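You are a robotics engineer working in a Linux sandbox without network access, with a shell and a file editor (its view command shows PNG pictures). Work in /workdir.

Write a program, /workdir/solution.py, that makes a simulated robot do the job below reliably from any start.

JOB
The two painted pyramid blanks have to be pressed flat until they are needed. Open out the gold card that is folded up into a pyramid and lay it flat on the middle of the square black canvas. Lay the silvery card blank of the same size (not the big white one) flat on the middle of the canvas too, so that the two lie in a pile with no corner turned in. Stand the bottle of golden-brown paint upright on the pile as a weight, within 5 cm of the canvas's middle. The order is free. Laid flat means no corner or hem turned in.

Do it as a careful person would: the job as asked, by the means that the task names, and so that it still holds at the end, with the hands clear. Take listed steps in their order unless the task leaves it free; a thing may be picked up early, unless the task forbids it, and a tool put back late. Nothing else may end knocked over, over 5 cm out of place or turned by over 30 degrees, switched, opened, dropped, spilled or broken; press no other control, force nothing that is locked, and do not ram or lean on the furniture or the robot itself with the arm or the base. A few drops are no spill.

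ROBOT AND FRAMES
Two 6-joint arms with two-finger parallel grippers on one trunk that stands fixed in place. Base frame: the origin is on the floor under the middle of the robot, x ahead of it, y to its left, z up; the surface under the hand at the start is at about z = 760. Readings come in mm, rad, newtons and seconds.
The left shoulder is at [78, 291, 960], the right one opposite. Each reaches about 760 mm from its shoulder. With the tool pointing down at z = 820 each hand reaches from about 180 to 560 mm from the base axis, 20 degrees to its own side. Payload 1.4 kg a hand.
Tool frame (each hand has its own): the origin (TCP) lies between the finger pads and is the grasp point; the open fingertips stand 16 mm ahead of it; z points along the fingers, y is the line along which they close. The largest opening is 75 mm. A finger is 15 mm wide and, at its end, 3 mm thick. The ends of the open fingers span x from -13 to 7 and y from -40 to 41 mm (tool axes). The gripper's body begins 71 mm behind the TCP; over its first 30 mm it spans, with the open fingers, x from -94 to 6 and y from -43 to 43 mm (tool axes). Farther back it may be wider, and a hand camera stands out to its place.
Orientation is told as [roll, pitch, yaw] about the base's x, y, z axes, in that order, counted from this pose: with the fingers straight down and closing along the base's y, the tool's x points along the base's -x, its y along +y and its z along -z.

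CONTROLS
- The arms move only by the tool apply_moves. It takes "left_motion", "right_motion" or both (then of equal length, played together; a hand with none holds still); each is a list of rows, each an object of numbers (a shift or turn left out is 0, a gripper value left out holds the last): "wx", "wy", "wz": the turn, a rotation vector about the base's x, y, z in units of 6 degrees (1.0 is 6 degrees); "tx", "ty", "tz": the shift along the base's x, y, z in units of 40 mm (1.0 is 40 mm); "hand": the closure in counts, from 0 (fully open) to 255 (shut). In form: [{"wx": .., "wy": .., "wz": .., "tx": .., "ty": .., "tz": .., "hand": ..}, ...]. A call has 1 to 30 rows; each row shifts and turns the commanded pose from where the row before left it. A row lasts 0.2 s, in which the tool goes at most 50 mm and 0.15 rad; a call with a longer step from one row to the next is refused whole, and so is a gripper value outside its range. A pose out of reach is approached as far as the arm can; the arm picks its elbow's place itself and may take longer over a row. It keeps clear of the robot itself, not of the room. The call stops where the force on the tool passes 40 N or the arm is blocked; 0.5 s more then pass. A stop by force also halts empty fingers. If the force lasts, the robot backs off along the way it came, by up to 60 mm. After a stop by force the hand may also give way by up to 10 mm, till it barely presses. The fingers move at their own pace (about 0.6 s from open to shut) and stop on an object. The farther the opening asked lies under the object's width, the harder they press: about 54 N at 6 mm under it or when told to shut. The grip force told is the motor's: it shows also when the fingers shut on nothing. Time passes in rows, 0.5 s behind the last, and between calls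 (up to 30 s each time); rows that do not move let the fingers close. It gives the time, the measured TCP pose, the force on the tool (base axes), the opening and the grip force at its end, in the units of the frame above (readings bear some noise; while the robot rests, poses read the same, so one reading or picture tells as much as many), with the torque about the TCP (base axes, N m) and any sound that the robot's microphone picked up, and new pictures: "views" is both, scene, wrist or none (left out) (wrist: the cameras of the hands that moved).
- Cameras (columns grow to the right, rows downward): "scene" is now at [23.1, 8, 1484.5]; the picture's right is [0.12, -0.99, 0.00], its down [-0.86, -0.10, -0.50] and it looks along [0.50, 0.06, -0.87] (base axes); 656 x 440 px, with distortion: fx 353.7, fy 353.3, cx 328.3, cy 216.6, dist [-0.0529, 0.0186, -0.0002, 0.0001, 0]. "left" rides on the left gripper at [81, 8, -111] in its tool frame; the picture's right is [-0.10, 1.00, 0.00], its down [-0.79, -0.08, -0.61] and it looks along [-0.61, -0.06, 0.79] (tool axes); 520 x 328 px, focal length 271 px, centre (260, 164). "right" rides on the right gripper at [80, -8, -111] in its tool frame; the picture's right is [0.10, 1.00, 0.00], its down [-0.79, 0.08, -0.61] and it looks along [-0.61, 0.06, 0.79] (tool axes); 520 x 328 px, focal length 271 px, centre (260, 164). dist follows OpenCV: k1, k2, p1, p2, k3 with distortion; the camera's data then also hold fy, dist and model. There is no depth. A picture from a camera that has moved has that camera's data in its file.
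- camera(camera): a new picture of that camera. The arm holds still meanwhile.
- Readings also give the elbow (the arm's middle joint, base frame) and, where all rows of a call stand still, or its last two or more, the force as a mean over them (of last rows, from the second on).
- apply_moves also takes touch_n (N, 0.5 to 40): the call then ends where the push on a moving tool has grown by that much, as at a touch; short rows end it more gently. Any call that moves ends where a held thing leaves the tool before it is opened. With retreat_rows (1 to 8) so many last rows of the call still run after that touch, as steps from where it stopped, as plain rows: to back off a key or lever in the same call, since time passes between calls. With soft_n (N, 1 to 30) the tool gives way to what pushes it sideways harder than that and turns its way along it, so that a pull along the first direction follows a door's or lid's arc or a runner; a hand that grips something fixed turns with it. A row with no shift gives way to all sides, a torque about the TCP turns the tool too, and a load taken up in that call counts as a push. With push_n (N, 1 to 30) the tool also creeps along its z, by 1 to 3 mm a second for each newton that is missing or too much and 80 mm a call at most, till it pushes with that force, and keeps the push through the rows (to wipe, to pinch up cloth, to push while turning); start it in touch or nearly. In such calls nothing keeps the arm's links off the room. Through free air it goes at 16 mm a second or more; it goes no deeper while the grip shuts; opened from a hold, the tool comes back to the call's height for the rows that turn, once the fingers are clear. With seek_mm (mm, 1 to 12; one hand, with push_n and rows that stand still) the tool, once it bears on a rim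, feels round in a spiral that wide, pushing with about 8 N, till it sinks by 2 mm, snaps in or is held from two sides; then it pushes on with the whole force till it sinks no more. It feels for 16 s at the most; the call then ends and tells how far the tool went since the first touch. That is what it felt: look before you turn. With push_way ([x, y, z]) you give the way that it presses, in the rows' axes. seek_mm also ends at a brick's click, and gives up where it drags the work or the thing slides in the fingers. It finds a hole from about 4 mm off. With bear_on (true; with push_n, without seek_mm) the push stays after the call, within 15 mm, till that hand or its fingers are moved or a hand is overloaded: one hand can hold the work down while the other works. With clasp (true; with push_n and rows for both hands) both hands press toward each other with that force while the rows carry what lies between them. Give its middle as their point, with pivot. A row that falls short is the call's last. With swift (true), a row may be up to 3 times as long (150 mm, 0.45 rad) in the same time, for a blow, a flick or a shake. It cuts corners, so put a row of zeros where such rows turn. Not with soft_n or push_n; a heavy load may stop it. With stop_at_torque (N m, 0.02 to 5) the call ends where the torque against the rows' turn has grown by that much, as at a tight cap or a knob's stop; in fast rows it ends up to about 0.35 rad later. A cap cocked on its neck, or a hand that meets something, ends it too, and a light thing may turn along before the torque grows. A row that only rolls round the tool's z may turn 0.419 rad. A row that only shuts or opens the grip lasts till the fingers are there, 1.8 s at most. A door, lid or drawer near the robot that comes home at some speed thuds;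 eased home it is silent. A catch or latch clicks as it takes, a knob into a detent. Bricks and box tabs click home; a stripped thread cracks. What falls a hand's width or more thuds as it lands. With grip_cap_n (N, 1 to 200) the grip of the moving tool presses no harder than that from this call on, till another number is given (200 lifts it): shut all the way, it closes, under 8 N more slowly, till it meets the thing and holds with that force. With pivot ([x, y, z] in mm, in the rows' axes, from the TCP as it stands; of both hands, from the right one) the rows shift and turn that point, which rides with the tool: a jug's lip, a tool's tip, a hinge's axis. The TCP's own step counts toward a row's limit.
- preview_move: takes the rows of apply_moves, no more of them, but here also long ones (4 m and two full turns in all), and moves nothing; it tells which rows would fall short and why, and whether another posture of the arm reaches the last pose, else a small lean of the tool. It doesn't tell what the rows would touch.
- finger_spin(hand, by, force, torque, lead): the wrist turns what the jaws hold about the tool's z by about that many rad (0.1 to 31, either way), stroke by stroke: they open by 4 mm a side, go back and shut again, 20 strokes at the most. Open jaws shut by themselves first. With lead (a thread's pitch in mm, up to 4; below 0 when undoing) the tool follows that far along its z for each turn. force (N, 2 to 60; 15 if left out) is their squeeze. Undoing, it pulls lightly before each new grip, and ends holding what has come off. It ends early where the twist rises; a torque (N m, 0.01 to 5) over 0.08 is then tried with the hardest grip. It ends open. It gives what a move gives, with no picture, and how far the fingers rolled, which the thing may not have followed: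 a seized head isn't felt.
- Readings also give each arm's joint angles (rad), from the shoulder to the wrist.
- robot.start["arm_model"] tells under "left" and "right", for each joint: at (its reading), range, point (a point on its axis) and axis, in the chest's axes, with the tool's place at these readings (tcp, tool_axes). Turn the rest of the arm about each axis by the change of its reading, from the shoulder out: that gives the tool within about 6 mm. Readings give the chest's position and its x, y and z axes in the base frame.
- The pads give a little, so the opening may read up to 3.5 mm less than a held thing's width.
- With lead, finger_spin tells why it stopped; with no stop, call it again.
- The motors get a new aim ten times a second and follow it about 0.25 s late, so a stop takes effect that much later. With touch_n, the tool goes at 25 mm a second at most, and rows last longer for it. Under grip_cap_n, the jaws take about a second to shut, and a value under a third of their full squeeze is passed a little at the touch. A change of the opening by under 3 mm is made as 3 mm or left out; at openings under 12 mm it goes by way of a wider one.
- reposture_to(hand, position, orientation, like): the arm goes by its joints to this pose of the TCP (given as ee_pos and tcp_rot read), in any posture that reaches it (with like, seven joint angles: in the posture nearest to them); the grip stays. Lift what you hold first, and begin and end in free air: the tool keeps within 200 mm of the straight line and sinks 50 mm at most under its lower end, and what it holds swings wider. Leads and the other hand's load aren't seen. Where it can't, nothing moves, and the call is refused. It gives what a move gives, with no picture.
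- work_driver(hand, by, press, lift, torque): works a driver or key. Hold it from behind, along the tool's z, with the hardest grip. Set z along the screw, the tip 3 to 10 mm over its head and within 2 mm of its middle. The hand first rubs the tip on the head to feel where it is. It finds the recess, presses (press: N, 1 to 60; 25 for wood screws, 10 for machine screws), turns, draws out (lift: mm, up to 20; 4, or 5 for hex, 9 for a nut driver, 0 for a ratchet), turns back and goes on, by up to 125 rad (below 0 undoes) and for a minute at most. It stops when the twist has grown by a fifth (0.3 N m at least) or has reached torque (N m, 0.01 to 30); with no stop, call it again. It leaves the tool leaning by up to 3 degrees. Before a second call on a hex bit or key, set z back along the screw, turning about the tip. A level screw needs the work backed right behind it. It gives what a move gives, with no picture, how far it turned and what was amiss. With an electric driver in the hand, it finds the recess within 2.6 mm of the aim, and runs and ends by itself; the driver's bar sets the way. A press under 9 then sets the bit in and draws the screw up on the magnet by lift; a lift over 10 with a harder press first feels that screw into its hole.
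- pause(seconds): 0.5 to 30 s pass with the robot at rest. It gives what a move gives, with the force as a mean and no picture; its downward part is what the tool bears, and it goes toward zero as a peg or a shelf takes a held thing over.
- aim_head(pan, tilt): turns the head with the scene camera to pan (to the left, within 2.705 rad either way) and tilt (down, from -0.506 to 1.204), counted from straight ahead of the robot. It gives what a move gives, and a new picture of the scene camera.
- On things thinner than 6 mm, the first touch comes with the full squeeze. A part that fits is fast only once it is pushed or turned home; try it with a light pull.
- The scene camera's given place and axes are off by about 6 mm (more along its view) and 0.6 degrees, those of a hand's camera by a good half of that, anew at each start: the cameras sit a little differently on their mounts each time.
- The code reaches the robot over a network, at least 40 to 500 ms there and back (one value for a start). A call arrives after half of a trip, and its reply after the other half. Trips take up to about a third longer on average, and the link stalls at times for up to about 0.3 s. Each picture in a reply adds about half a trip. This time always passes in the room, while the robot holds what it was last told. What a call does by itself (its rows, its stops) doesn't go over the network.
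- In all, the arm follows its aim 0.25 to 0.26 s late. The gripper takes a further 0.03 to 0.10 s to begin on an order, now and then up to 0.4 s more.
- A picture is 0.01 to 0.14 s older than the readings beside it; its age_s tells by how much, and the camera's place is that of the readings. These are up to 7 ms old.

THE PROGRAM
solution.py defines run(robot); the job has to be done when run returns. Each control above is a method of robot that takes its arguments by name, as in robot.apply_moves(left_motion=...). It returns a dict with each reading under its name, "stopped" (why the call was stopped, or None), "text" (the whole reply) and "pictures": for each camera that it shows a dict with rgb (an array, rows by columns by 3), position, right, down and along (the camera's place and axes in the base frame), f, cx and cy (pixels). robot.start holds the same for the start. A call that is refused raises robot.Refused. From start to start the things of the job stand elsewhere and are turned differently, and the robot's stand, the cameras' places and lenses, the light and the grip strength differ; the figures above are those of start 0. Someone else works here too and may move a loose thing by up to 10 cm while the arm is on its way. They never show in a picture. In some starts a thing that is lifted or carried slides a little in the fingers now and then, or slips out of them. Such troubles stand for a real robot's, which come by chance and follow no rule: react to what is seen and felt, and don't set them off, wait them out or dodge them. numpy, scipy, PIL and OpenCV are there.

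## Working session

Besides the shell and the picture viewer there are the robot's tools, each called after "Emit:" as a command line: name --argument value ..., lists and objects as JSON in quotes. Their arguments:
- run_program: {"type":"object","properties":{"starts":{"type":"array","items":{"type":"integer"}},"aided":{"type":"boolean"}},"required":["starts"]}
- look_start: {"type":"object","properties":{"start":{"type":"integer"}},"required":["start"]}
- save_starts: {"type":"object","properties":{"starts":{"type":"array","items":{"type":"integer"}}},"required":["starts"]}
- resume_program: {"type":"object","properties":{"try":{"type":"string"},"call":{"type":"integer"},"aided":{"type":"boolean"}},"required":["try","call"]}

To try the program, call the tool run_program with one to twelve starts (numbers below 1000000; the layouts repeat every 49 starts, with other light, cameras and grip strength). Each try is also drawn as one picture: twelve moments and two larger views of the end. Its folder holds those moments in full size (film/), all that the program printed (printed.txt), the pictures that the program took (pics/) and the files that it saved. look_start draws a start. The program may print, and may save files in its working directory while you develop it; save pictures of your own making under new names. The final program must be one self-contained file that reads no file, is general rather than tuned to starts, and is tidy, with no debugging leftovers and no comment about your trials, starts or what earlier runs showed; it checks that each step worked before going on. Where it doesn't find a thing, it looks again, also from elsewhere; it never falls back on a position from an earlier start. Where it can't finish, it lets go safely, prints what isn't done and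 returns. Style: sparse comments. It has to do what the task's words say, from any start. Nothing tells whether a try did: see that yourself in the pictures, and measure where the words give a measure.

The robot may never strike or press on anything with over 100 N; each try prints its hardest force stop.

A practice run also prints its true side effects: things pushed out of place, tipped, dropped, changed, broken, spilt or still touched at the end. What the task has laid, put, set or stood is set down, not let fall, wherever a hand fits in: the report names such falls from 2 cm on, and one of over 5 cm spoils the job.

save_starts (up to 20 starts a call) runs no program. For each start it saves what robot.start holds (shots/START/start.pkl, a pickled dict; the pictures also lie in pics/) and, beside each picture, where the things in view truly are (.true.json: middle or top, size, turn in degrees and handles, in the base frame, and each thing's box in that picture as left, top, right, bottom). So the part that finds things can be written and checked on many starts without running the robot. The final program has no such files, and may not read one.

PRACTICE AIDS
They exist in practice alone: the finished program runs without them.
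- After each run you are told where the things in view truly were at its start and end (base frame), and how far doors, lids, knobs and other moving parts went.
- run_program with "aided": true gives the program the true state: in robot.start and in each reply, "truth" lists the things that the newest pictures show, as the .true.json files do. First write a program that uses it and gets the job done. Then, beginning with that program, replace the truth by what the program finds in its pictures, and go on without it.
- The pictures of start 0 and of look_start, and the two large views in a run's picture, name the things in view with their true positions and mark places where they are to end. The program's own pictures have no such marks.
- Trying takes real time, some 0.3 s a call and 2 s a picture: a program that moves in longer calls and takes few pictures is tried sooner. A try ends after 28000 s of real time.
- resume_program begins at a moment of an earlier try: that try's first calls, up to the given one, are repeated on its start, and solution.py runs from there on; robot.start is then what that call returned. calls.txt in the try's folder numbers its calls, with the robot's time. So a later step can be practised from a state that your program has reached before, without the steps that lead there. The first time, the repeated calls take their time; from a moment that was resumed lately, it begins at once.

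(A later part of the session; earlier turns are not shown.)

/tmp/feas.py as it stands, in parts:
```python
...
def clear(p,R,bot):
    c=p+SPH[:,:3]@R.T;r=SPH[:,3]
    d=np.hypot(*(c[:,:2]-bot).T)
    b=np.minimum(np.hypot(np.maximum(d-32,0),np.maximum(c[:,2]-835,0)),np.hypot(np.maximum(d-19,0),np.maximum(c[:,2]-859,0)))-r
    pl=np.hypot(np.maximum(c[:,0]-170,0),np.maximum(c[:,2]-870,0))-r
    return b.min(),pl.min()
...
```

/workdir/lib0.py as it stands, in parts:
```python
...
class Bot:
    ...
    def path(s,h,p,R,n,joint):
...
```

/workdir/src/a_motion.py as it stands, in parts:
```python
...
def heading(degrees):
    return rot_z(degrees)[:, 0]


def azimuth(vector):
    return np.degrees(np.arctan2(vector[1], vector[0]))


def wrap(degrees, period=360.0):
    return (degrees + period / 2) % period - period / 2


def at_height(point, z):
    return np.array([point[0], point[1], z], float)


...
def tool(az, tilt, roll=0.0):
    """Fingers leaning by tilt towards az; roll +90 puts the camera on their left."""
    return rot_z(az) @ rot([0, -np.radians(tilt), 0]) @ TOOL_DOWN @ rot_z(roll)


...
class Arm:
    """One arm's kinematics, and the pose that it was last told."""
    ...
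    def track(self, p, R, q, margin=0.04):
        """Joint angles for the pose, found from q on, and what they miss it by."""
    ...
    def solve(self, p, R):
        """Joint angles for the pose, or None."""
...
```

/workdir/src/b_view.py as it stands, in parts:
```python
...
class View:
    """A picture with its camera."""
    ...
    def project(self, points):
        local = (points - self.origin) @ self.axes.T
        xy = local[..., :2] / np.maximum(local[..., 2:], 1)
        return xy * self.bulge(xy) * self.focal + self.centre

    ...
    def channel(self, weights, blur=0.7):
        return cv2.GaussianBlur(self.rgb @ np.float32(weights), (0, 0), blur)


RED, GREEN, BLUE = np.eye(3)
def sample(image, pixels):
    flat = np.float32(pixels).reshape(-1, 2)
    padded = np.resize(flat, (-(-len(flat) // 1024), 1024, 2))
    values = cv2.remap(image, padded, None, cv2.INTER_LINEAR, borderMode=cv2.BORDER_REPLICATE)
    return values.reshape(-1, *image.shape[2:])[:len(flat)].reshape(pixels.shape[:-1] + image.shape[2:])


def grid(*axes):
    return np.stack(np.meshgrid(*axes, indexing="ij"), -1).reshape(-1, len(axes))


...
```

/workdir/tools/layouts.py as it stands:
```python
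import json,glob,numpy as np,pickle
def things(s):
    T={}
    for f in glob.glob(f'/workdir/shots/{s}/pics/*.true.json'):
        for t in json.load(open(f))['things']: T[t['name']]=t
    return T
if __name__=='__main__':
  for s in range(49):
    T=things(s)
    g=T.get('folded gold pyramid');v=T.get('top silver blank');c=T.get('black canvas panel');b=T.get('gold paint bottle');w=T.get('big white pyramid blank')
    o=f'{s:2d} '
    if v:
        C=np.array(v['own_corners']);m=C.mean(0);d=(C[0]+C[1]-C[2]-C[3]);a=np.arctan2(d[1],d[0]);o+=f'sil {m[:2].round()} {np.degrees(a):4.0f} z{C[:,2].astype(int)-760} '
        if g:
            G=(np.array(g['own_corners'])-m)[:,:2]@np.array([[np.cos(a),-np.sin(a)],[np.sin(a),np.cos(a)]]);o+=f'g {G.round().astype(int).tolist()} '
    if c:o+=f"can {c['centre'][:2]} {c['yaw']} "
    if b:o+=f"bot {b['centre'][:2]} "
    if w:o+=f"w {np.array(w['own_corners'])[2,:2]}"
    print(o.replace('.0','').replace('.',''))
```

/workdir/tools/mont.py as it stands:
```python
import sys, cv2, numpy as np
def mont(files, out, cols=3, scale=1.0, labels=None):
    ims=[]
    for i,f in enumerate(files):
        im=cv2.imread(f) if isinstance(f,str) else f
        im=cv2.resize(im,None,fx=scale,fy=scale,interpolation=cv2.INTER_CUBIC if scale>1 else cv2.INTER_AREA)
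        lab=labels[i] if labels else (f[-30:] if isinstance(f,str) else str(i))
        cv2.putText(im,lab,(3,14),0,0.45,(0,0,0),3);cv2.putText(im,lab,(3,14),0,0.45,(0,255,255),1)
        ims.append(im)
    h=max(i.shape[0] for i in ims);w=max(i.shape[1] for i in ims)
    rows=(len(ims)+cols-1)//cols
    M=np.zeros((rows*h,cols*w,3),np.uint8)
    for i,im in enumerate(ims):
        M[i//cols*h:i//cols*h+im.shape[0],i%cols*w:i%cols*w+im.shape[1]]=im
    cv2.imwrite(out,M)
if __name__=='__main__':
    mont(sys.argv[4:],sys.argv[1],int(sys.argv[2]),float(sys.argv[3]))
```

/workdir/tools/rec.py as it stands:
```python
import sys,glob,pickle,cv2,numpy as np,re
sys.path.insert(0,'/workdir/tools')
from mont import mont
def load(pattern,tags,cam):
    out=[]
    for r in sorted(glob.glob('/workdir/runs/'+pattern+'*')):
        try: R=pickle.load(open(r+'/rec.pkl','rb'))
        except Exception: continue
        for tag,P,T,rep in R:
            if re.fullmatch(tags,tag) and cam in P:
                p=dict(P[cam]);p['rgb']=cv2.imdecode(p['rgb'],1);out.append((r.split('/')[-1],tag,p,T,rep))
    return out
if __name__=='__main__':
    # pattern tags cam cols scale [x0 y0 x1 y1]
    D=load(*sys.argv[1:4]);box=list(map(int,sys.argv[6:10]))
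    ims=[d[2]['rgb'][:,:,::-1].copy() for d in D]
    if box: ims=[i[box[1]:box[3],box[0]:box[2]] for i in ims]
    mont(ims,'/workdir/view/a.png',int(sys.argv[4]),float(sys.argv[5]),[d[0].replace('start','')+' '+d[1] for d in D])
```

View /workdir/start0/pics/000_scene.png

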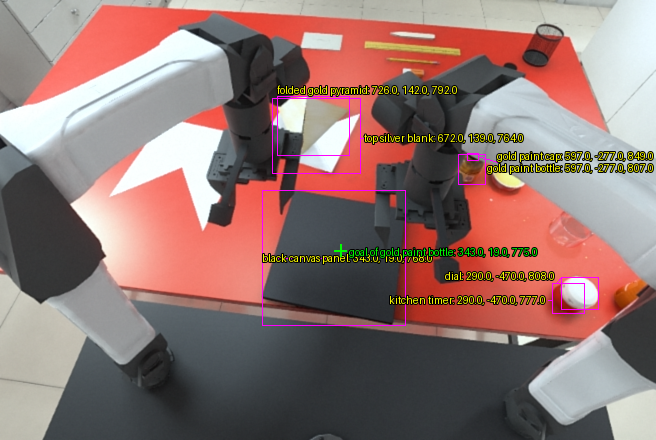

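```bash
cd /workdir; python tools/rec.py 01 survey scene 3 1.0 60 20 620 360; python - <<'E'
import sys;sys.path.insert(0,'tools')
from rec import load
D=load('01','survey','scene')
print([d[0] for d in D])
for k,t in D[0][3].items(): print(k,{a:b for a,b in t.items() if a!='name'})
E
```

```text
['018_start1', '018_start13', '018_start16', '018_start3', '018_start5', '019_start21', '019_start26', '019_start9']
folded gold pyramid {'centre': [726.0, 142.0, 792.0], 'corners': [[603.0, 141.0, 767.0], [789.0, 32.0, 762.0], [795.0, 248.0, 762.0], [603.0, 150.0, 767.0]], 'top_z': 851.0, 'own_corners': [[603.0, 150.0, 767.0], [603.0, 141.0, 767.0], [789.0, 32.0, 762.0], [795.0, 248.0, 762.0]], 'lies_open': 0.73}
middle of the canvas {'top': [378.0, 105.0, 775.0], 'size': [140.0, 140.0], 'yaw': -94.0}
top silver blank {'centre': [672.0, 139.0, 764.0], 'corners': [[558.0, 59.0, 766.0], [774.0, 1.0, 764.0], [828.0, 210.0, 761.0], [615.0, 264.0, 767.0]], 'top_z': 767.0, 'own_corners': [[774.0, 1.0, 764.0], [828.0, 210.0, 761.0], [615.0, 264.0, 767.0], [558.0, 59.0, 766.0]], 'lies_open': 1.0}
gold paint bottle {'centre': [594.0, -261.0, 807.0], 'size': [64.0, 64.0, 94.0], 'yaw': -169.0, 'tilt': 0, 'foot_top_z': [760.0, 854.0]}
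black canvas panel {'centre': [378.0, 105.0, 768.0], 'size': [270.0, 270.0, 16.0], 'yaw': -94.0, 'tilt': 0, 'foot_top_z': [760.0, 776.0]}
gold paint cap {'centre': [594.0, -261.0, 849.0], 'size': [37.0, 37.0, 19.0], 'yaw': -169.0, 'tilt': 0, 'foot_top_z': [840.0, 859.0]}
dial {'centre': [290.0, -470.0, 808.0], 'moves': 'turns', 'axis': [0.0, 0.0, -1.0], 'pivot': [290.0, -470.0, 799.0], 'now': 0.0, 'shut_open': [0.0, 355.0]}
kitchen timer {'centre': [290.0, -470.0, 777.0], 'size': [62.0, 62.0, 34.0], 'yaw': 100.0, 'tilt': 0, 'foot_top_z': [760.0, 794.0]}
big white pyramid blank {'centre': [564.0, 436.0, 761.0], 'corners': [[361.0, 334.0, 761.0], [656.0, 286.0, 764.0], [698.0, 545.0, 765.0], [425.0, 594.0, 762.0]], 'top_z': 765.0, 'own_corners': [[425.0, 594.0, 762.0], [361.0, 334.0, 761.0], [656.0, 286.0, 764.0], [698.0, 545.0, 765.0]], 'lies_open': 1.0}
small spray bottle {'centre': [310.0, -620.0, 872.0], 'size': [99.0, 52.0, 225.0], 'yaw': 110.0, 'tilt': 0, 'foot_top_z': [760.0, 985.0]}
brush rinsing jar {'centre': [450.0, -500.0, 807.0], 'size': [76.0, 76.0, 95.0], 'yaw': 90.0, 'tilt': 0, 'foot_top_z': [760.0, 855.0]}
sponge {'centre': [550.0, -610.0, 775.0], 'corners': [[504.0, -630.0, 764.0], [587.0, -644.0, 763.0], [596.0, -590.0, 765.0], [513.0, -575.0, 787.0]], 'top_z': 790.0}
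dish of gold paint {'centre': [590.0, -380.0, 774.0], 'size': [84.0, 82.0, 29.0], 'yaw': 90.0, 'tilt': 0, 'foot_top_z': [760.0, 789.0]}
dish of white glue {'centre': [515.0, 725.0, 774.0], 'size': [84.0, 82.0, 29.0], 'yaw': 90.0, 'tilt': 0, 'foot_top_z': [760.0, 789.0]}
```

View /workdir/view/a.png

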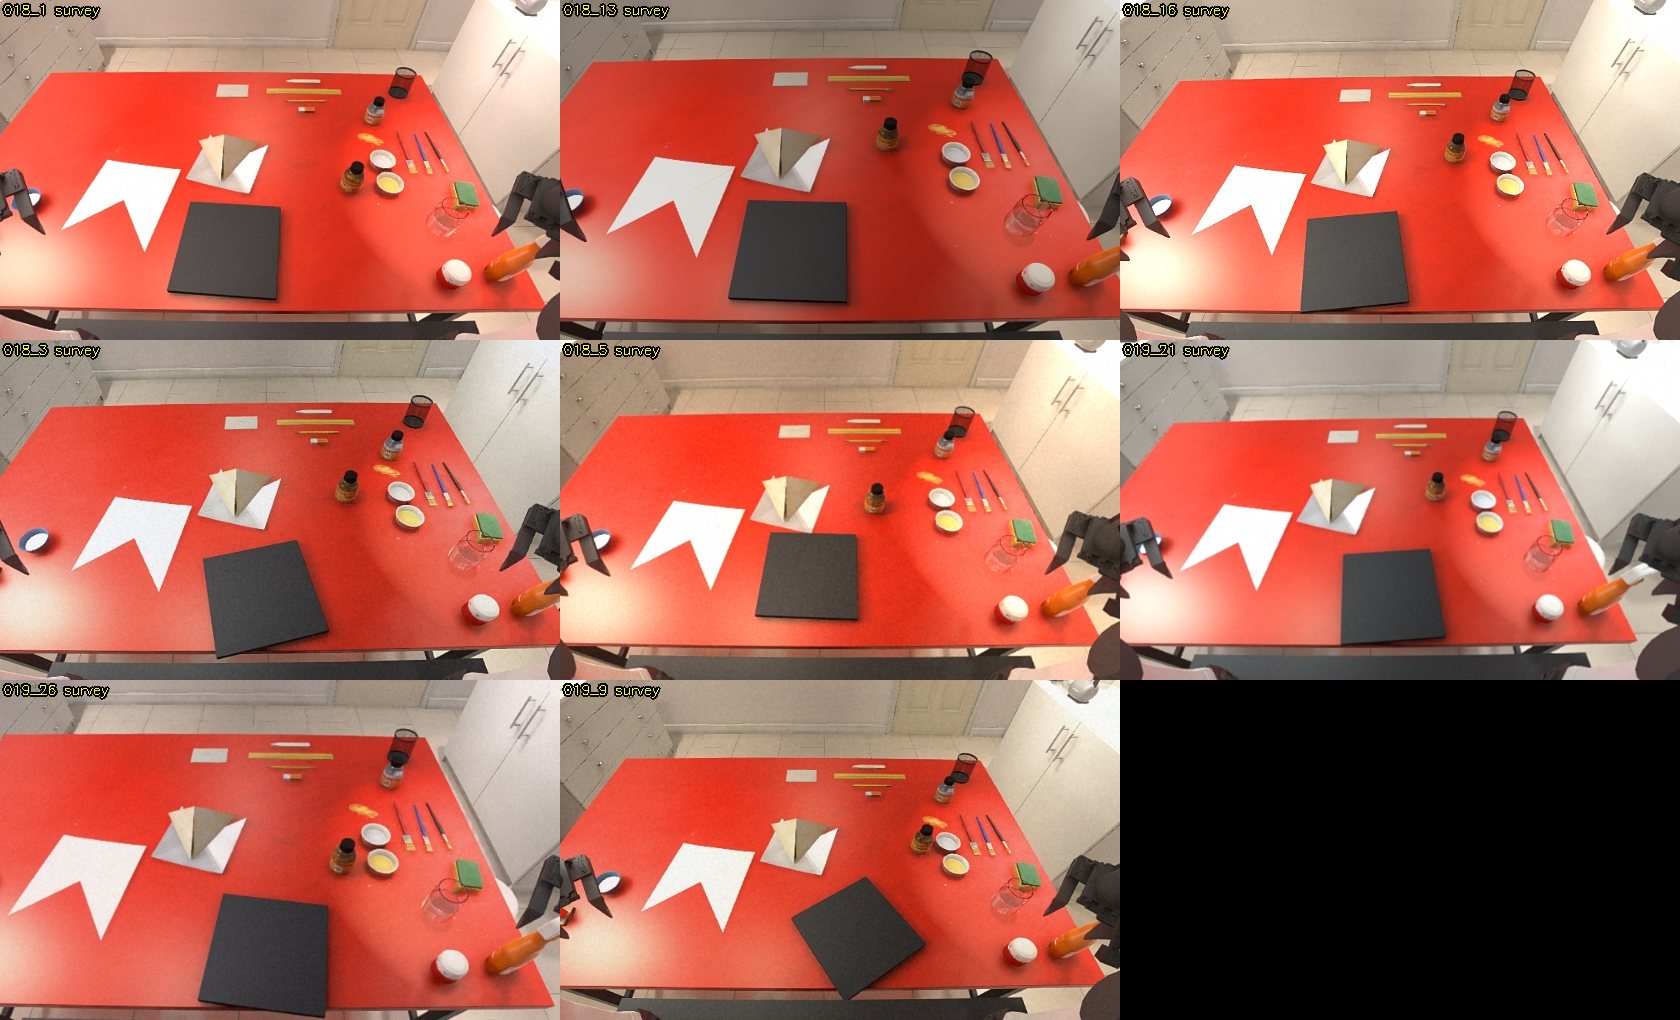

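```bash
cd /workdir; for r in 015_start0 015_start10 015_start26 016_start0 017_start0; do echo $r $(ls runs/$r/pics | grep png | tr '\n' ' '); done; python - <<'E'
import sys,glob,cv2
sys.path.insert(0,'tools')
from mont import mont
F=[sorted(glob.glob(f'runs/{r}/pics/*scene.png'))[-1] for r in ('015_start0','015_start10','015_start26','016_start0','017_start0')]+[sorted(glob.glob('runs/016_start0/pics/*scene.png'))[-2]]
mont([cv2.imread(f)[190:390,210:430] for f in F],'view/a.png',3,2.2,[f[5:] for f in F])
E
```

```text
015_start0 000_left.png 000_right.png 000_scene.png 002_scene.png 005_left.png 006_right.png 006_scene.png 007_right.png 008_right.png 010_right.png 014_right.png 014_scene.png 015_right.png 015_scene.png 016_right.png 016_scene.png 017_right.png 017_scene.png 020_right.png 020_scene.png 022_scene.png
015_start10 000_left.png 000_right.png 000_scene.png 002_scene.png 005_left.png 006_right.png 006_scene.png 007_right.png 008_right.png 010_right.png 014_right.png 014_scene.png 015_right.png 015_scene.png 016_right.png 016_scene.png 017_right.png 017_scene.png 020_right.png 020_scene.png 022_scene.png
015_start26 000_left.png 000_right.png 000_scene.png 002_scene.png 005_left.png 006_right.png 006_scene.png 007_right.png 008_right.png 010_right.png 014_right.png 014_scene.png 015_right.png 015_scene.png 016_right.png 016_scene.png 017_right.png 017_scene.png 020_right.png 020_scene.png 022_scene.png
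016_start0 026_scene.png 027_left.png 027_scene.png 028_left.png 028_scene.png 029_left.png 029_scene.png 030_left.png 030_scene.png 031_left.png 031_scene.png 032_left.png 032_scene.png 034_left.png 034_scene.png 035_right.png 035_scene.png 036_right.png 037_right.png 038_right.png 040_right.png 040_scene.png 041_right.png 041_scene.png 042_right.png 042_scene.png 043_right.png 043_scene.png 046_scene.png
017_start0 016_right.png 016_scene.png 017_right.png 018_right.png 019_right.png 020_right.png 022_right.png 023_right.png 024_right.png 025_right.png 027_right.png 028_right.png 029_right.png 030_right.png
```

View /workdir/view/a.png

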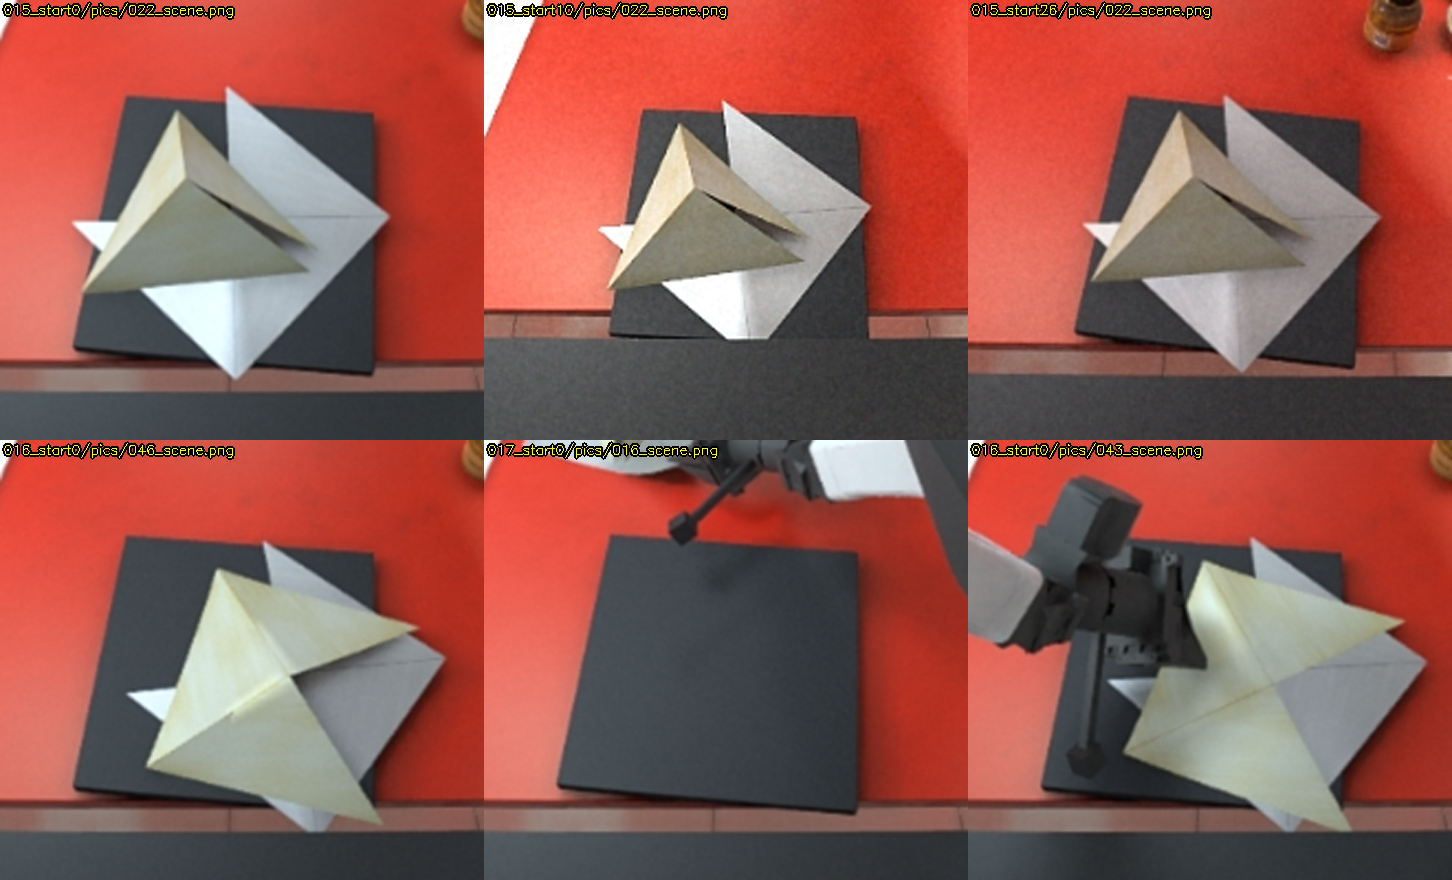

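```bash
cd /workdir; cat > src/c_find.py <<'E'
from b_view import *

TABLE_Z = 760.0
CANVAS_Z = 776.0
CANVAS_HALF = 135.0
CARD_HALF = 108.0
CREASE = CARD_HALF * np.sqrt(2)
PYRAMID_HEIGHT = 88.0
BOTTLE_RADIUS = 32.0
BOTTLE_PARTS = ((BOTTLE_RADIUS, 0, 60), (18.5, 60, 99))
TABLE_AREA = grid(np.arange(200, 900, 6.0), np.arange(-520, 520, 6.0))


def spokes(poses, degrees, radius, z):
    """Points round each pose's (x, y) at the given angles."""
    turn = np.radians(degrees)
    x, y = poses[:, :1] + radius * np.cos(turn), poses[:, 1:2] + radius * np.sin(turn)
    return np.stack(np.broadcast_arrays(x, y, z), -1)


def blank_shape(poses, base):
    """A blank's three faces; a pose is x, y, the way to its notch and the height of its apex."""
    height = np.clip(poses[:, 3:], 0, PYRAMID_HEIGHT)
    radius = np.sqrt(CREASE ** 2 - height ** 2)
    spread = 2 * np.degrees(np.arcsin(CARD_HALF / radius))
    corners = spokes(poses, poses[:, 2:3] + 180 + spread * [-1.5, -0.5, 0.5, 1.5], radius, base)
    apex = np.c_[poses[:, :2], base + height][:, None].repeat(3, 1)
    return np.stack([apex, corners[:, :3], corners[:, 1:]], 2)


def canvas_shape(poses):
    rim = poses[:, 2:3] + [45, 135, 225, 315]
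    return np.stack([spokes(poses, rim, CANVAS_HALF * np.sqrt(2), z) for z in (TABLE_Z, CANVAS_Z)], 1)


def bottle_shape(poses, eye):
    """Body and cap as seen from the eye; a pose is the middle of the foot."""
    away = np.degrees(np.arctan2(poses[:, 1:2] - eye[1], poses[:, :1] - eye[0]))
    rim = away + np.r_[np.linspace(-90, 90, 5), np.linspace(90, 270, 5)]
    return np.stack([spokes(poses, rim, radius, poses[:, 2:] + np.repeat([top, foot], 5))
                     for radius, foot, top in BOTTLE_PARTS], 1)


def sides(faces):
    """Sides of convex pixel polygons, with their outward normals and lengths."""
    along = np.roll(faces, -1, 2) - faces
    length = np.linalg.norm(along, axis=-1, keepdims=True) + 1e-6
    normal = along[..., ::-1] * np.float32([1, -1]) / length
    return along, normal * np.sign((normal * faces * length).sum((2, 3), keepdims=True)), length


def covered(pixels, faces):
    normal = sides(faces)[1]
    depth = normal.reshape(len(faces), -1, 2) @ pixels.swapaxes(1, 2) - (normal * faces).sum(-1).reshape(len(faces), -1, 1)
    return (depth.reshape(*faces.shape[:3], -1) < 0).all(2).any(1)


def outline_match(view, image, faces, gap, hidden=None):
    """How clearly the image is lighter inside the shapes' outlines than outside, from -1 to 1."""
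    faces = np.float32(view.project(faces))
    along, normal, length = (part[:, :, :, None] for part in sides(faces))
    count = max(2, int((16 if gap > 2 else 32) / faces.shape[2]))
    points = faces[:, :, :, None] + along * np.float32(np.arange(count) + 0.5)[:, None] / count
    inner, outer = ((points + way * gap * normal).reshape(len(faces), -1, 2) for way in (-1, 1))
    weight = length.repeat(count, 3).reshape(len(faces), -1) * ~covered(outer, faces)
    whole = weight.sum(1)
    if hidden is not None:
        hidden = np.float32(view.project(hidden))[None].repeat(len(faces), 0)
        weight = weight * ~(covered(outer, hidden) | covered(inner, hidden))
    step = np.tanh(sample(image, inner) - sample(image, outer))
    return ((step * weight).sum(1) + 0.3 * (whole - weight.sum(1))) / whole


def best_fit(match, poses, jitter, gaps=(6, 5, 4, 3, 2.5, 2, 1.5, 1.5)):
    """Refines the most promising poses; gives the best and its match."""
    random = np.random.default_rng(0)
    for i, gap in enumerate(gaps):
        scores = np.concatenate([match(part, gap) for part in np.array_split(poses, len(poses) // 1000 + 1)])
        order = np.argsort(-scores)
        best, kept = (poses[order[0]], scores[order[0]]), poses[order[:max(10, 200 >> i)]]
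        trials = kept.repeat(1000 // len(kept), 0)
        poses = np.r_[kept, trials + random.normal(size=trials.shape) * jitter * 0.68 ** i]
    return best


def scatter(view, likely, z, near, reach, count, *ranges):
    """Random poses whose middles show where the picture is likely, within reach of near if that is given."""
    spots = TABLE_AREA if near is None else near[:2] + grid(*[np.linspace(-reach, reach, 31)] * 2)
    good = sample(np.float32(likely), view.project(np.c_[spots, np.full(len(spots), z)])) > 0.5
    spots = spots[good] if good.any() else spots
    random = np.random.default_rng(1)
    return np.column_stack([spots[random.integers(len(spots), size=count)]]
                           + [random.uniform(low, high, count) for low, high in ranges])


def find_canvas(view):
    """The canvas's x, y and turn, or None."""
    red = view.channel(RED)
    poses = scatter(view, red < 0.55 * red.mean(), CANVAS_Z, None, 0, 12000, (0, 90))
    pose, match = best_fit(lambda p, gap: outline_match(view, -red / 60, canvas_shape(p), gap), poses, (6, 6, 3))
    return pose, match


def find_gold(view, base, near=None, heights=(80, PYRAMID_HEIGHT)):
    yellow, tint = view.channel(GREEN - BLUE, 1.0), view.channel(GREEN - 0.6 * RED, 2.0)
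    poses = scatter(view, tint > 0, base + np.mean(heights) / 2, near, 90, 20000, (0, 360), heights)
    pose, match = best_fit(lambda p, gap: outline_match(view, yellow / 18, blank_shape(p, base), gap),
                           poses, (6, 6, 4, 6))
    return pose, match


def find_silver(view, base, gold, near=None):
    light = view.channel(GREEN)
    hidden = blank_shape(gold[None], base)[0]
    poses = scatter(view, view.channel(GREEN - 0.6 * RED, 2.0) > 0, base, near, 110, 20000, (0, 360), (0, 0))
    pose, match = best_fit(lambda p, gap: outline_match(view, light / 50, blank_shape(p, base), gap, hidden),
                           poses, (6, 6, 3, 0))
    return pose, match
E
cat > tools/tfind.py <<'E'
import sys,time;sys.path[:0]=['/workdir/tools','/workdir/src']
from rec import load
from mont import mont
from c_find import *
def tsilver(T):
    C=np.array(T['top silver blank']['own_corners'],float);return np.r_[C.mean(0)[:2],azimuth(C[0]+C[1]-C[2]-C[3]),0]
def tgold(T):
    t=T['folded gold pyramid'];C=np.array(t['own_corners'],float)
    r=least_squares(lambda a:np.linalg.norm(C-a,axis=1)-152.7,np.r_[C.mean(0)[:2],t['top_z']+1]).x
    return np.r_[r[:2],azimuth(C[0]+C[1]-C[2]-C[3]),t['top_z']-C[:,2].mean()]
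def tcanvas(T):
    t=T['black canvas panel'];return np.r_[t['centre'][:2],t['yaw']]
def draw(im,view,faces,col,S):
    for f in faces: cv2.polylines(im,[np.int32(((view.project(f)+.5)*S-.5)*16)],True,col,1,cv2.LINE_AA,4)
def d(a,b,per=360):
    e=a-b;e[2]=wrap(e[2],per);return e.round().astype(int).tolist()
if __name__=='__main__':
  ims=[]
  for run,tag,p,T,rep in load(sys.argv[1],sys.argv[2],'scene'):
    v=View(p);t=time.time()
    c,mc=find_canvas(v);g,mg=find_gold(v,763);s,ms=find_silver(v,763,g,g)
    print(run,'canvas',d(c,tcanvas(T),90),f'{mc:.2f} gold',d(g,tgold(T)),f'{mg:.2f} silver',d(s,tsilver(T)),f'{ms:.2f} {time.time()-t:.1f}s')
    im=cv2.resize(p['rgb'][:,:,::-1],None,fx=2,fy=2,interpolation=cv2.INTER_CUBIC)
    draw(im,v,canvas_shape(c[None])[0],(0,255,0),2);draw(im,v,blank_shape(g[None],763)[0],(255,0,0),2);draw(im,v,blank_shape(s[None],763)[0],(0,160,0),2)
    ims.append(im[240:720,400:900])
  mont(ims,'/workdir/view/a.png',4,0.8,['']*len(ims))
E
python tools/tfind.py 01 survey
```

```text
018_start1 canvas [3, -1, 0] 0.87 gold [3, 3, -1, 13] 0.47 silver [4, 2, -1, 0] 0.80 0.6s
018_start13 canvas [3, -7, 0] 0.75 gold [10, -1, 1, 1] 0.37 silver [7, -2, 0, 0] 0.77 0.5s
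018_start16 canvas [-7, -9, 0] 0.86 gold [-14, -7, 0, 1] 0.59 silver [-11, -8, 0, 0] 0.80 0.5s
018_start3 canvas [9, 2, 1] 0.77 gold [22, 10, 119, -1] 0.47 silver [17, 8, 0, 0] 0.78 0.5s
018_start5 canvas [5, -4, 0] 0.90 gold [3, -2, 119, 1] 0.54 silver [1, -3, 0, 0] 0.79 0.6s
019_start21 canvas [0, -4, 0] 0.80 gold [-5, 0, 0, 1] 0.46 silver [-3, -2, 0, 0] 0.79 0.5s
019_start26 canvas [-3, 16, 0] 0.76 gold [5, 21, 0, 1] 0.39 silver [1, 21, -1, 0] 0.78 0.5s
019_start9 canvas [-6, 11, 0] 0.73 gold [-2, 17, 0, 1] 0.52 silver [-3, 16, 0, 0] 0.80 0.6s
```

View /workdir/view/a.png

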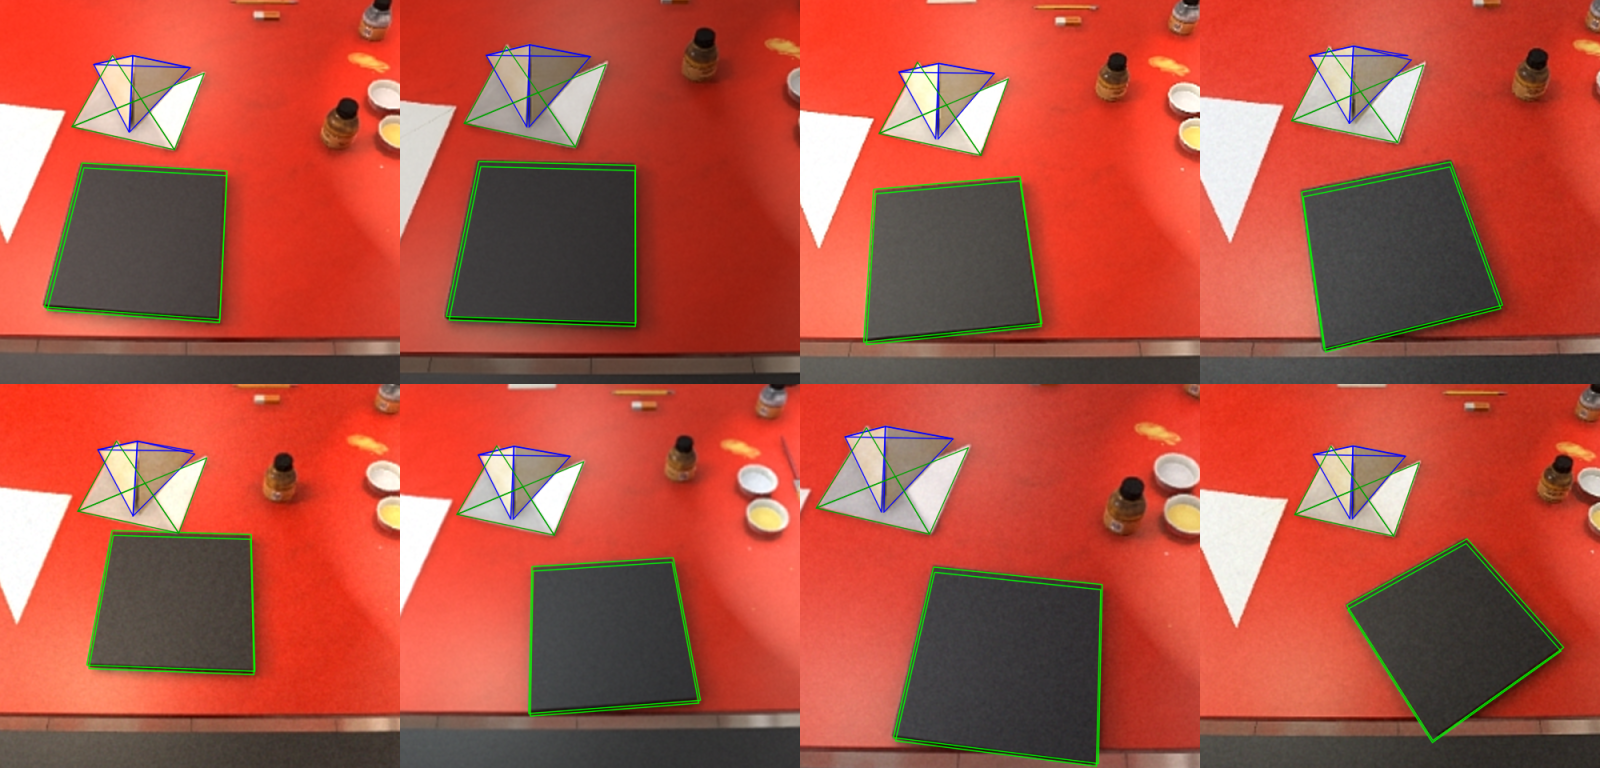

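```bash
cd /workdir; cat tools/calib.py | head -30; python - <<'E'
import sys,pickle;sys.path[:0]=['src']
from a_motion import *
st=pickle.load(open('shots/0/start.pkl','rb'))
R=Arm(st,'right');L=Arm(st,'left')
print(R.limits.round(2).tolist())
def rng(arm,r,b,z,tilt,roll):
    p=at_height(arm.points[0]+r*heading(b),z);q0=None
    for d0 in (20,0,-20,50):
        q0=arm.solve(p,tool(b+d0,tilt,roll))
        if q0 is not None: break
    if q0 is None: return None
    out=[]
    for s in (-1,1):
        q=q0;d=d0
        while abs(d)<170:
            q,m=arm.track(p,tool(b+d+4*s,tilt,roll),q)
            if m>1:break
            d+=4*s
        out.append(d)
    return out
for tilt,roll,z in((55,90,802),(48,90,802),(30,0,880),(40,0,880),(50,0,880),(60,0,880),(30,180,880),(50,180,880)):
    print(tilt,roll,z,[(r,rng(R,r,30,z,tilt,roll)) for r in (220,260,300,350,450,550,620,680,710,740)])
for tilt,roll,z in((30,90,790),(30,-90,790),(30,0,790),(40,-90,790),(40,90,790)):
    print('L',tilt,roll,z,[(r,rng(L,r,-45,z,tilt,roll)) for r in (260,300,350,450,550,620)])
E
```

```text
import sys,json,pickle,numpy as np,cv2
sys.path.insert(0,'/workdir')
from lib0 import *
from scipy.ndimage import map_coordinates,gaussian_filter
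def proj(c,P,w=np.zeros(3),t=np.zeros(3)):
    A=np.array([c['right'],c['down'],c['along']])@rv(w).T
    X=(P-np.array(c['position'])-t)@A.T
    x=X[:,:2]/np.maximum(X[:,2:],1)
    if 'dist' in c:
        k=c['dist'];r2=(x**2).sum(1,keepdims=True);x=x*(1+k[0]*r2+k[1]*r2**2)
    return x*[c['f'],c.get('fy',c['f'])]+[c['cx'],c['cy']]
def edges(T):
    E=[]
    for t in T:
        if t['name']=='black canvas panel':
            Z=rv([0,0,np.radians(t['yaw'])]);C=np.array([[1,1,0],[-1,1,0],[-1,-1,0],[1,-1,0]])*135@Z.T+np.r_[t['centre'][:2],775.5]
            E+=[(C[i],C[(i+1)%4],'c') for i in range(4)]
        elif t['name']=='folded gold pyramid':
            C=np.array(t['own_corners'],float);a,_=gold_apex(t)
            E+=[(C[1],C[2],'g'),(C[3],C[0],'g'),(a,C[2],'g'),(a,C[3],'g')]
        elif 'own_corners' in t:
            C=np.array(t['own_corners'],float)
            E+=[(C[i],C[(i+1)%4],'s') for i in (1,2,3)]
    return E
def fit(c,T,img):
    E=edges(T);s=np.linspace(.08,.92,20)[:,None]
    P=np.concatenate([a+(b-a)*s for a,b,_ in E]);D=np.concatenate([np.tile((b-a)/np.linalg.norm(b-a),(20,1)) for a,b,_ in E])
    f=img.astype(np.float32);red=gaussian_filter(f[...,0]-(f[...,1]+f[...,2])/2,0.8)
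    x=np.zeros(6)
    for rad in (25,18,10,5,3,3):
[[-2.58, 3.02], [-1.54, 2.06], [0.03, 3.05], [-1.54, 1.54], [0.03, 3.11], [-2.06, 2.06]]
55 90 802 [(220, [26, 150]), (260, [20, 124]), (300, [4, 112]), (350, [-28, 104]), (450, [-32, 84]), (550, [-32, 64]), (620, [-32, 48]), (680, [-32, 28]), (710, [-32, 12]), (740, None)]
48 90 802 [(220, [26, 170]), (260, [12, 148]), (300, [-28, 128]), (350, [-28, 112]), (450, [-28, 88]), (550, [-32, 64]), (620, [-32, 44]), (680, [-32, 20]), (710, [-32, 4]), (740, None)]
30 0 880 [(220, [-100, 100]), (260, [-100, 100]), (300, [-104, 104]), (350, [-104, 104]), (450, [-104, 104]), (550, [-60, 60]), (620, None), (680, None), (710, None), (740, None)]
40 0 880 [(220, [-92, 92]), (260, [-92, 92]), (300, [-96, 96]), (350, [-96, 96]), (450, [-96, 96]), (550, [-68, 68]), (620, [-32, 32]), (680, None), (710, None), (740, None)]
50 0 880 [(220, [-80, 80]), (260, [-84, 84]), (300, [-88, 88]), (350, [-88, 88]), (450, [-88, 88]), (550, [-72, 72]), (620, [-48, 48]), (680, [-8, 8]), (710, None), (740, None)]
60 0 880 [(220, [22, 70]), (260, [-76, 76]), (300, [-80, 80]), (350, [-80, 80]), (450, [-84, 84]), (550, [-72, 72]), (620, [-56, 56]), (680, [-36, 36]), (710, [-16, 16]), (740, None)]
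30 180 880 [(220, [38, 170]), (260, [42, 170]), (300, [46, 150]), (350, [50, 126]), (450, None), (550, None), (620, None), (680, None), (710, None), (740, None)]
50 180 880 [(220, [34, 130]), (260, [38, 118]), (300, [46, 110]), (350, [50, 102]), (450, None), (550, None), (620, None), (680, None), (710, None), (740, None)]
L 30 90 790 [(260, [-28, 172]), (300, [-28, 172]), (350, [-28, 172]), (450, [-28, 100]), (550, [-28, 56]), (620, [-28, 24])]
L 30 -90 790 [(260, [-172, 28]), (300, [-172, 28]), (350, [-172, 28]), (450, [-100, 28]), (550, [-56, 28]), (620, [-24, 28])]
L 30 0 790 [(260, [-100, 100]), (300, [-104, 104]), (350, [-104, 104]), (450, [-104, 104]), (550, [-72, 72]), (620, None)]
L 40 -90 790 [(260, [-172, -4]), (300, [-172, 28]), (350, [-128, 28]), (450, [-92, 28]), (550, [-60, 28]), (620, [-36, 28])]
L 40 90 790 [(260, [4, 172]), (300, [-28, 172]), (350, [-28, 128]), (450, [-28, 92]), (550, [-28, 60]), (620, [-28, 36])]
```

```bash
cd /workdir; cat > tools/bots.py <<'E'
import sys,time,pickle;sys.path[:0]=['/workdir/tools','/workdir/src']
from rec import load
from mont import mont
from c_find import *
from layouts import things
ims=[]
D=[(p,T) for run,tag,p,T,rep in load('01','survey','scene')]
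for p,T in D:
    v=View(p);u=np.int32(v.project(np.r_[T['gold paint bottle']['centre']]*1.0))
    ims.append(p['rgb'][u[1]-28:u[1]+28,u[0]-22:u[0]+22,::-1].copy())
for p,T in D:
    v=View(p);c=np.r_[T['dish of gold paint']['centre']]+[310,-25,30];u=np.int32(v.project(c))
    ims.append(p['rgb'][u[1]-28:u[1]+28,u[0]-22:u[0]+22,::-1].copy())
mont(ims,'/workdir/view/a.png',8,3.5,['']*len(ims))
E
python tools/bots.py
```

```text
(no output)
```

View /workdir/view/a.png

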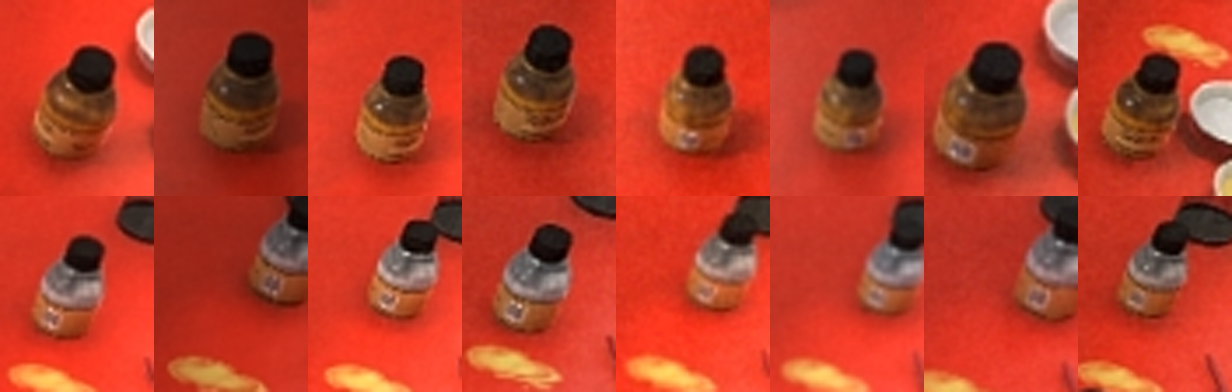

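```bash
cd /workdir; python - <<'E'
s=open('src/c_find.py').read()
s=s[:s.index('def find_canvas')]
s=s.replace("BOTTLE_PARTS = ((BOTTLE_RADIUS, 0, 60), (18.5, 60, 99))","BOTTLE_PARTS = ((BOTTLE_RADIUS, 0, 57), (18.5, 60, 99))")
s=s.replace('''def best_fit(match, poses, jitter, gaps=(6, 5, 4, 3, 2.5, 2, 1.5, 1.5)):
    """Refines the most promising poses; gives the best and its match."""''','''def best_fit(match, poses, jitter, least=-np.inf, gaps=(6, 5, 4, 3, 2.5, 2, 1.5, 1.5)):
    """Refines the most promising poses; gives the best, or None if it matches too little."""''')
s=s.replace('''        best, kept = (poses[order[0]], scores[order[0]]), poses[order[:max(10, 200 >> i)]]
''','''        kept = poses[order[:max(10, 200 >> i)]]
''').replace("    return best\n","    MATCH.append(scores.max())  #dev\n    return kept[0] if scores.max() > least else None\n")
s=s.replace("\n\ndef spokes","MATCH = []  #dev\n\n\ndef spokes")
s+='''def find_canvas(view):
    """The canvas's x, y and turn, or None."""
    dark = -view.channel(RED) / 60
    poses = scatter(view, view.channel(RED) < 100, CANVAS_Z, None, 0, 12000, (0, 90))
    return best_fit(lambda p, gap: outline_match(view, dark, canvas_shape(p), gap), poses, (6, 6, 3), 0.35)


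def goldness(view):
    return np.minimum(view.channel(GREEN - BLUE, 1.0), np.maximum(view.channel(GREEN - 0.6 * RED, 1.0), 0)) / 18


def find_gold(view, base, near=None):
    """The gold blank's pose, or None."""
    gold = goldness(view)
    poses = scatter(view, gold > 0.5, base + 50, near, 120, 30000, (0, 360), (10, 110))
    pose = best_fit(lambda p, gap: outline_match(view, gold, blank_shape(p, base), gap), poses, (6, 6, 4, 6), 0.3)
    if pose is None:
        return None
    pose[3] = np.clip(pose[3], 0, PYRAMID_HEIGHT)
    if pose[3] > PYRAMID_HEIGHT - 2:
        pose[2] = max(pose[2] + np.array([0, 120, 240]), key=lambda az: seam_darkness(view, pose, az, base))
    return pose


def seam_darkness(view, pose, az, base):
    """How much darker than both its sides the pyramid's ridge towards az is."""
    shares = np.linspace(0.2, 0.8, 12)[:, None, None]
    ridge = at_height(pose, base + pose[3]) + shares * (125 * heading(az) - pose[3] * UP)
    light = sample(view.channel(GREEN), view.project(ridge + np.linspace(-14, 14, 15)[:, None] * heading(az + 90)))
    return np.median(np.minimum(light[:, :4].max(1), light[:, -4:].max(1)) - light[:, 4:-4].min(1))


def find_silver(view, base, gold, near):
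    """The silver blank's pose, or None."""
    light, hidden = view.channel(GREEN) / 50, blank_shape(gold[None], base)[0]
    poses = scatter(view, view.channel(GREEN - 0.6 * RED) > 0, base, near, 130, 25000, (0, 360), (0, 0))
    return best_fit(lambda p, gap: outline_match(view, light, blank_shape(p, base), gap, hidden),
                    poses, (6, 6, 3, 0), 0.5)


def bottle_match(view, backdrop):
    """Rates poses as those of the bottle with a black cap and golden-brown paint."""
    image, colours = -view.channel(backdrop) / 50, cv2.GaussianBlur(view.rgb, (0, 0), 1.2)

    def match(poses, gap):
        cap, paint = (sample(colours, view.project(poses + z * UP)) for z in (92, 48))
        flaws = np.clip(cap[:, 0] / 60 - 1, 0, 1) + np.clip(4 * paint[:, 2] / (paint[:, 1] + 5) - 2.8, 0, 1)
        return outline_match(view, image, bottle_shape(poses, view.origin), gap) - flaws / 2

    return match


def find_bottle(view, base, backdrop, near=None):
    """The middle of the upright bottle's foot, or None."""
    poses = scatter(view, view.channel(RED) < 80, base + 92, near, 90, 15000, (base, base))
    return best_fit(bottle_match(view, backdrop), poses, (4, 4, 0), 0.4, (4, 3, 2.5, 2, 1.5, 1.5))
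'''
open('src/c_find.py','w').write(s)
E
cat > tools/tfind.py <<'E'
import sys,time;sys.path[:0]=['/workdir/tools','/workdir/src']
from rec import load
from mont import mont
from c_find import *
def tsilver(T):
    C=np.array(T['top silver blank']['own_corners'],float);return np.r_[C.mean(0)[:2],azimuth(C[0]+C[1]-C[2]-C[3]),0]
def tgold(T):
    t=T['folded gold pyramid'];C=np.array(t['own_corners'],float)
    r=least_squares(lambda a:np.linalg.norm(C-a,axis=1)-152.7,np.r_[C.mean(0)[:2],t['top_z']+1]).x
    return np.r_[r[:2],azimuth(C[0]+C[1]-C[2]-C[3]),t['top_z']-C[:,2].mean()]
def tcanvas(T):
    t=T['black canvas panel'];return np.r_[t['centre'][:2],t['yaw']]
def tbottle(T):
    t=T['gold paint bottle'];return np.r_[t['centre'][:2],t['foot_top_z'][0]]
def draw(im,view,faces,col,S):
    for f in faces: cv2.polylines(im,[np.int32(((view.project(f)+.5)*S-.5)*16)],True,col,1,cv2.LINE_AA,4)
def d(a,b,per=360):
    if a is None: return None
    e=a-b;e[2]=wrap(e[2],per);return str(e.round().astype(int).tolist()).replace(' ','')
if __name__=='__main__':
  ims=[]
  for run,tag,p,T,rep in load(sys.argv[1],sys.argv[2],'scene'):
    v=View(p);t=time.time();MATCH.clear()
    c=find_canvas(v);g=find_gold(v,763);s=find_silver(v,763,g,g);b=find_bottle(v,760,RED-GREEN)
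    print(run,'c',d(c,tcanvas(T),90),'g',d(g,tgold(T)),'s',d(s,tsilver(T)),'b',d(b,tbottle(T)),np.round(MATCH,2),f'{time.time()-t:.1f}s')
    im=cv2.resize(p['rgb'][:,:,::-1],None,fx=2,fy=2,interpolation=cv2.INTER_CUBIC)
    draw(im,v,canvas_shape(c[None])[0],(0,255,0),2);draw(im,v,blank_shape(g[None],763)[0],(255,0,0),2);draw(im,v,blank_shape(s[None],763)[0],(0,160,0),2)
    if b is not None: draw(im,v,bottle_shape(b[None],v.origin)[0],(255,255,0),2)
    ims.append(im[240:720,400:900])
  mont(ims,'/workdir/view/a.png',4,0.8,['']*len(ims))
E
python tools/tfind.py 01 survey; python - <<'E'
import sys,pickle;sys.path[:0]=['/workdir/tools','/workdir/src']
from tfind import *
from layouts import things
o=''
for s in range(49):
    st=pickle.load(open(f'/workdir/shots/{s}/start.pkl','rb'));T=things(s);v=View(st['pictures']['scene']);MATCH.clear()
    b=find_bottle(v,760,RED-GREEN)
    o+=f"{s}:{d(b,tbottle(T)) if 'gold paint bottle' in T else b is None}/{MATCH[0]:.2f} "
print(o)
E
```

```text
018_start1 c [4,-1,0] g [2,3,-2,1] s [4,2,-1,0] b [2,2,0] [0.88 0.76 0.8  0.81] 0.7s
018_start13 c [2,-7,0] g [8,-1,-1,1] s [10,-2,0,0] b [15,-9,0] [0.75 0.69 0.76 0.7 ] 0.7s
018_start16 c [-7,-9,0] g [-16,-7,-1,2] s [-11,-8,0,0] b [-7,-5,0] [0.87 0.82 0.8  0.86] 0.7s
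018_start3 c [9,3,1] g [18,9,0,1] s [18,9,0,0] b [25,-1,0] [0.77 0.79 0.79 0.79] 0.8s
018_start5 c [5,-4,0] g [-3,-2,-2,2] s [1,-4,0,0] b [6,-2,0] [0.9  0.71 0.79 0.79] 0.8s
019_start21 c [0,-3,0] g [-7,0,-2,2] s [-3,-2,0,0] b [2,0,0] [0.8  0.77 0.79 0.79] 0.8s
019_start26 c [-3,16,0] g [3,21,-2,1] s [2,20,0,0] b [-1,16,0] [0.76 0.72 0.77 0.75] 0.8s
019_start9 c [-6,11,0] g [-5,17,-1,1] s [-3,16,0,0] b [-3,15,0] [0.73 0.78 0.8  0.78] 0.7s
0:None/0.19 1:[-179,37,0]/0.51 2:[-285,-58,0]/0.44 3:None/0.36 4:[342,411,0]/0.44 5:[-230,-79,0]/0.55 6:None/0.37 7:None/0.26 8:None/0.31 9:[-204,26,0]/0.46 10:None/0.25 11:[3,8,0]/0.57 12:None/0.39 13:None/0.40 14:None/0.31 15:[-295,-71,0]/0.44 16:None/0.37 17:None/0.33 18:None/0.38 19:None/0.23 20:[4,5,0]/0.51 21:None/0.26 22:[-8,10,0]/0.42 23:[4,-7,0]/0.52 24:None/0.34 25:None/0.24 26:[-186,14,0]/0.42 27:None/0.29 28:True/0.38 29:True/0.35 30:[-104,-31,0]/0.46 31:[-16,-21,0]/0.45 32:None/0.29 33:[-12,1,0]/0.44 34:None/0.25 35:None/0.39 36:None/0.36 37:[-329,6,0]/0.48 38:None/0.13 39:[-14,6,0]/0.59 40:None/0.37 41:[-97,-58,0]/0.46 42:None/0.34 43:[-3,5,0]/0.69 44:[-250,-63,0]/0.46 45:[-184,-15,0]/0.42 46:[-70,-8,0]/0.48 47:None/0.36 48:None/0.23 
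```

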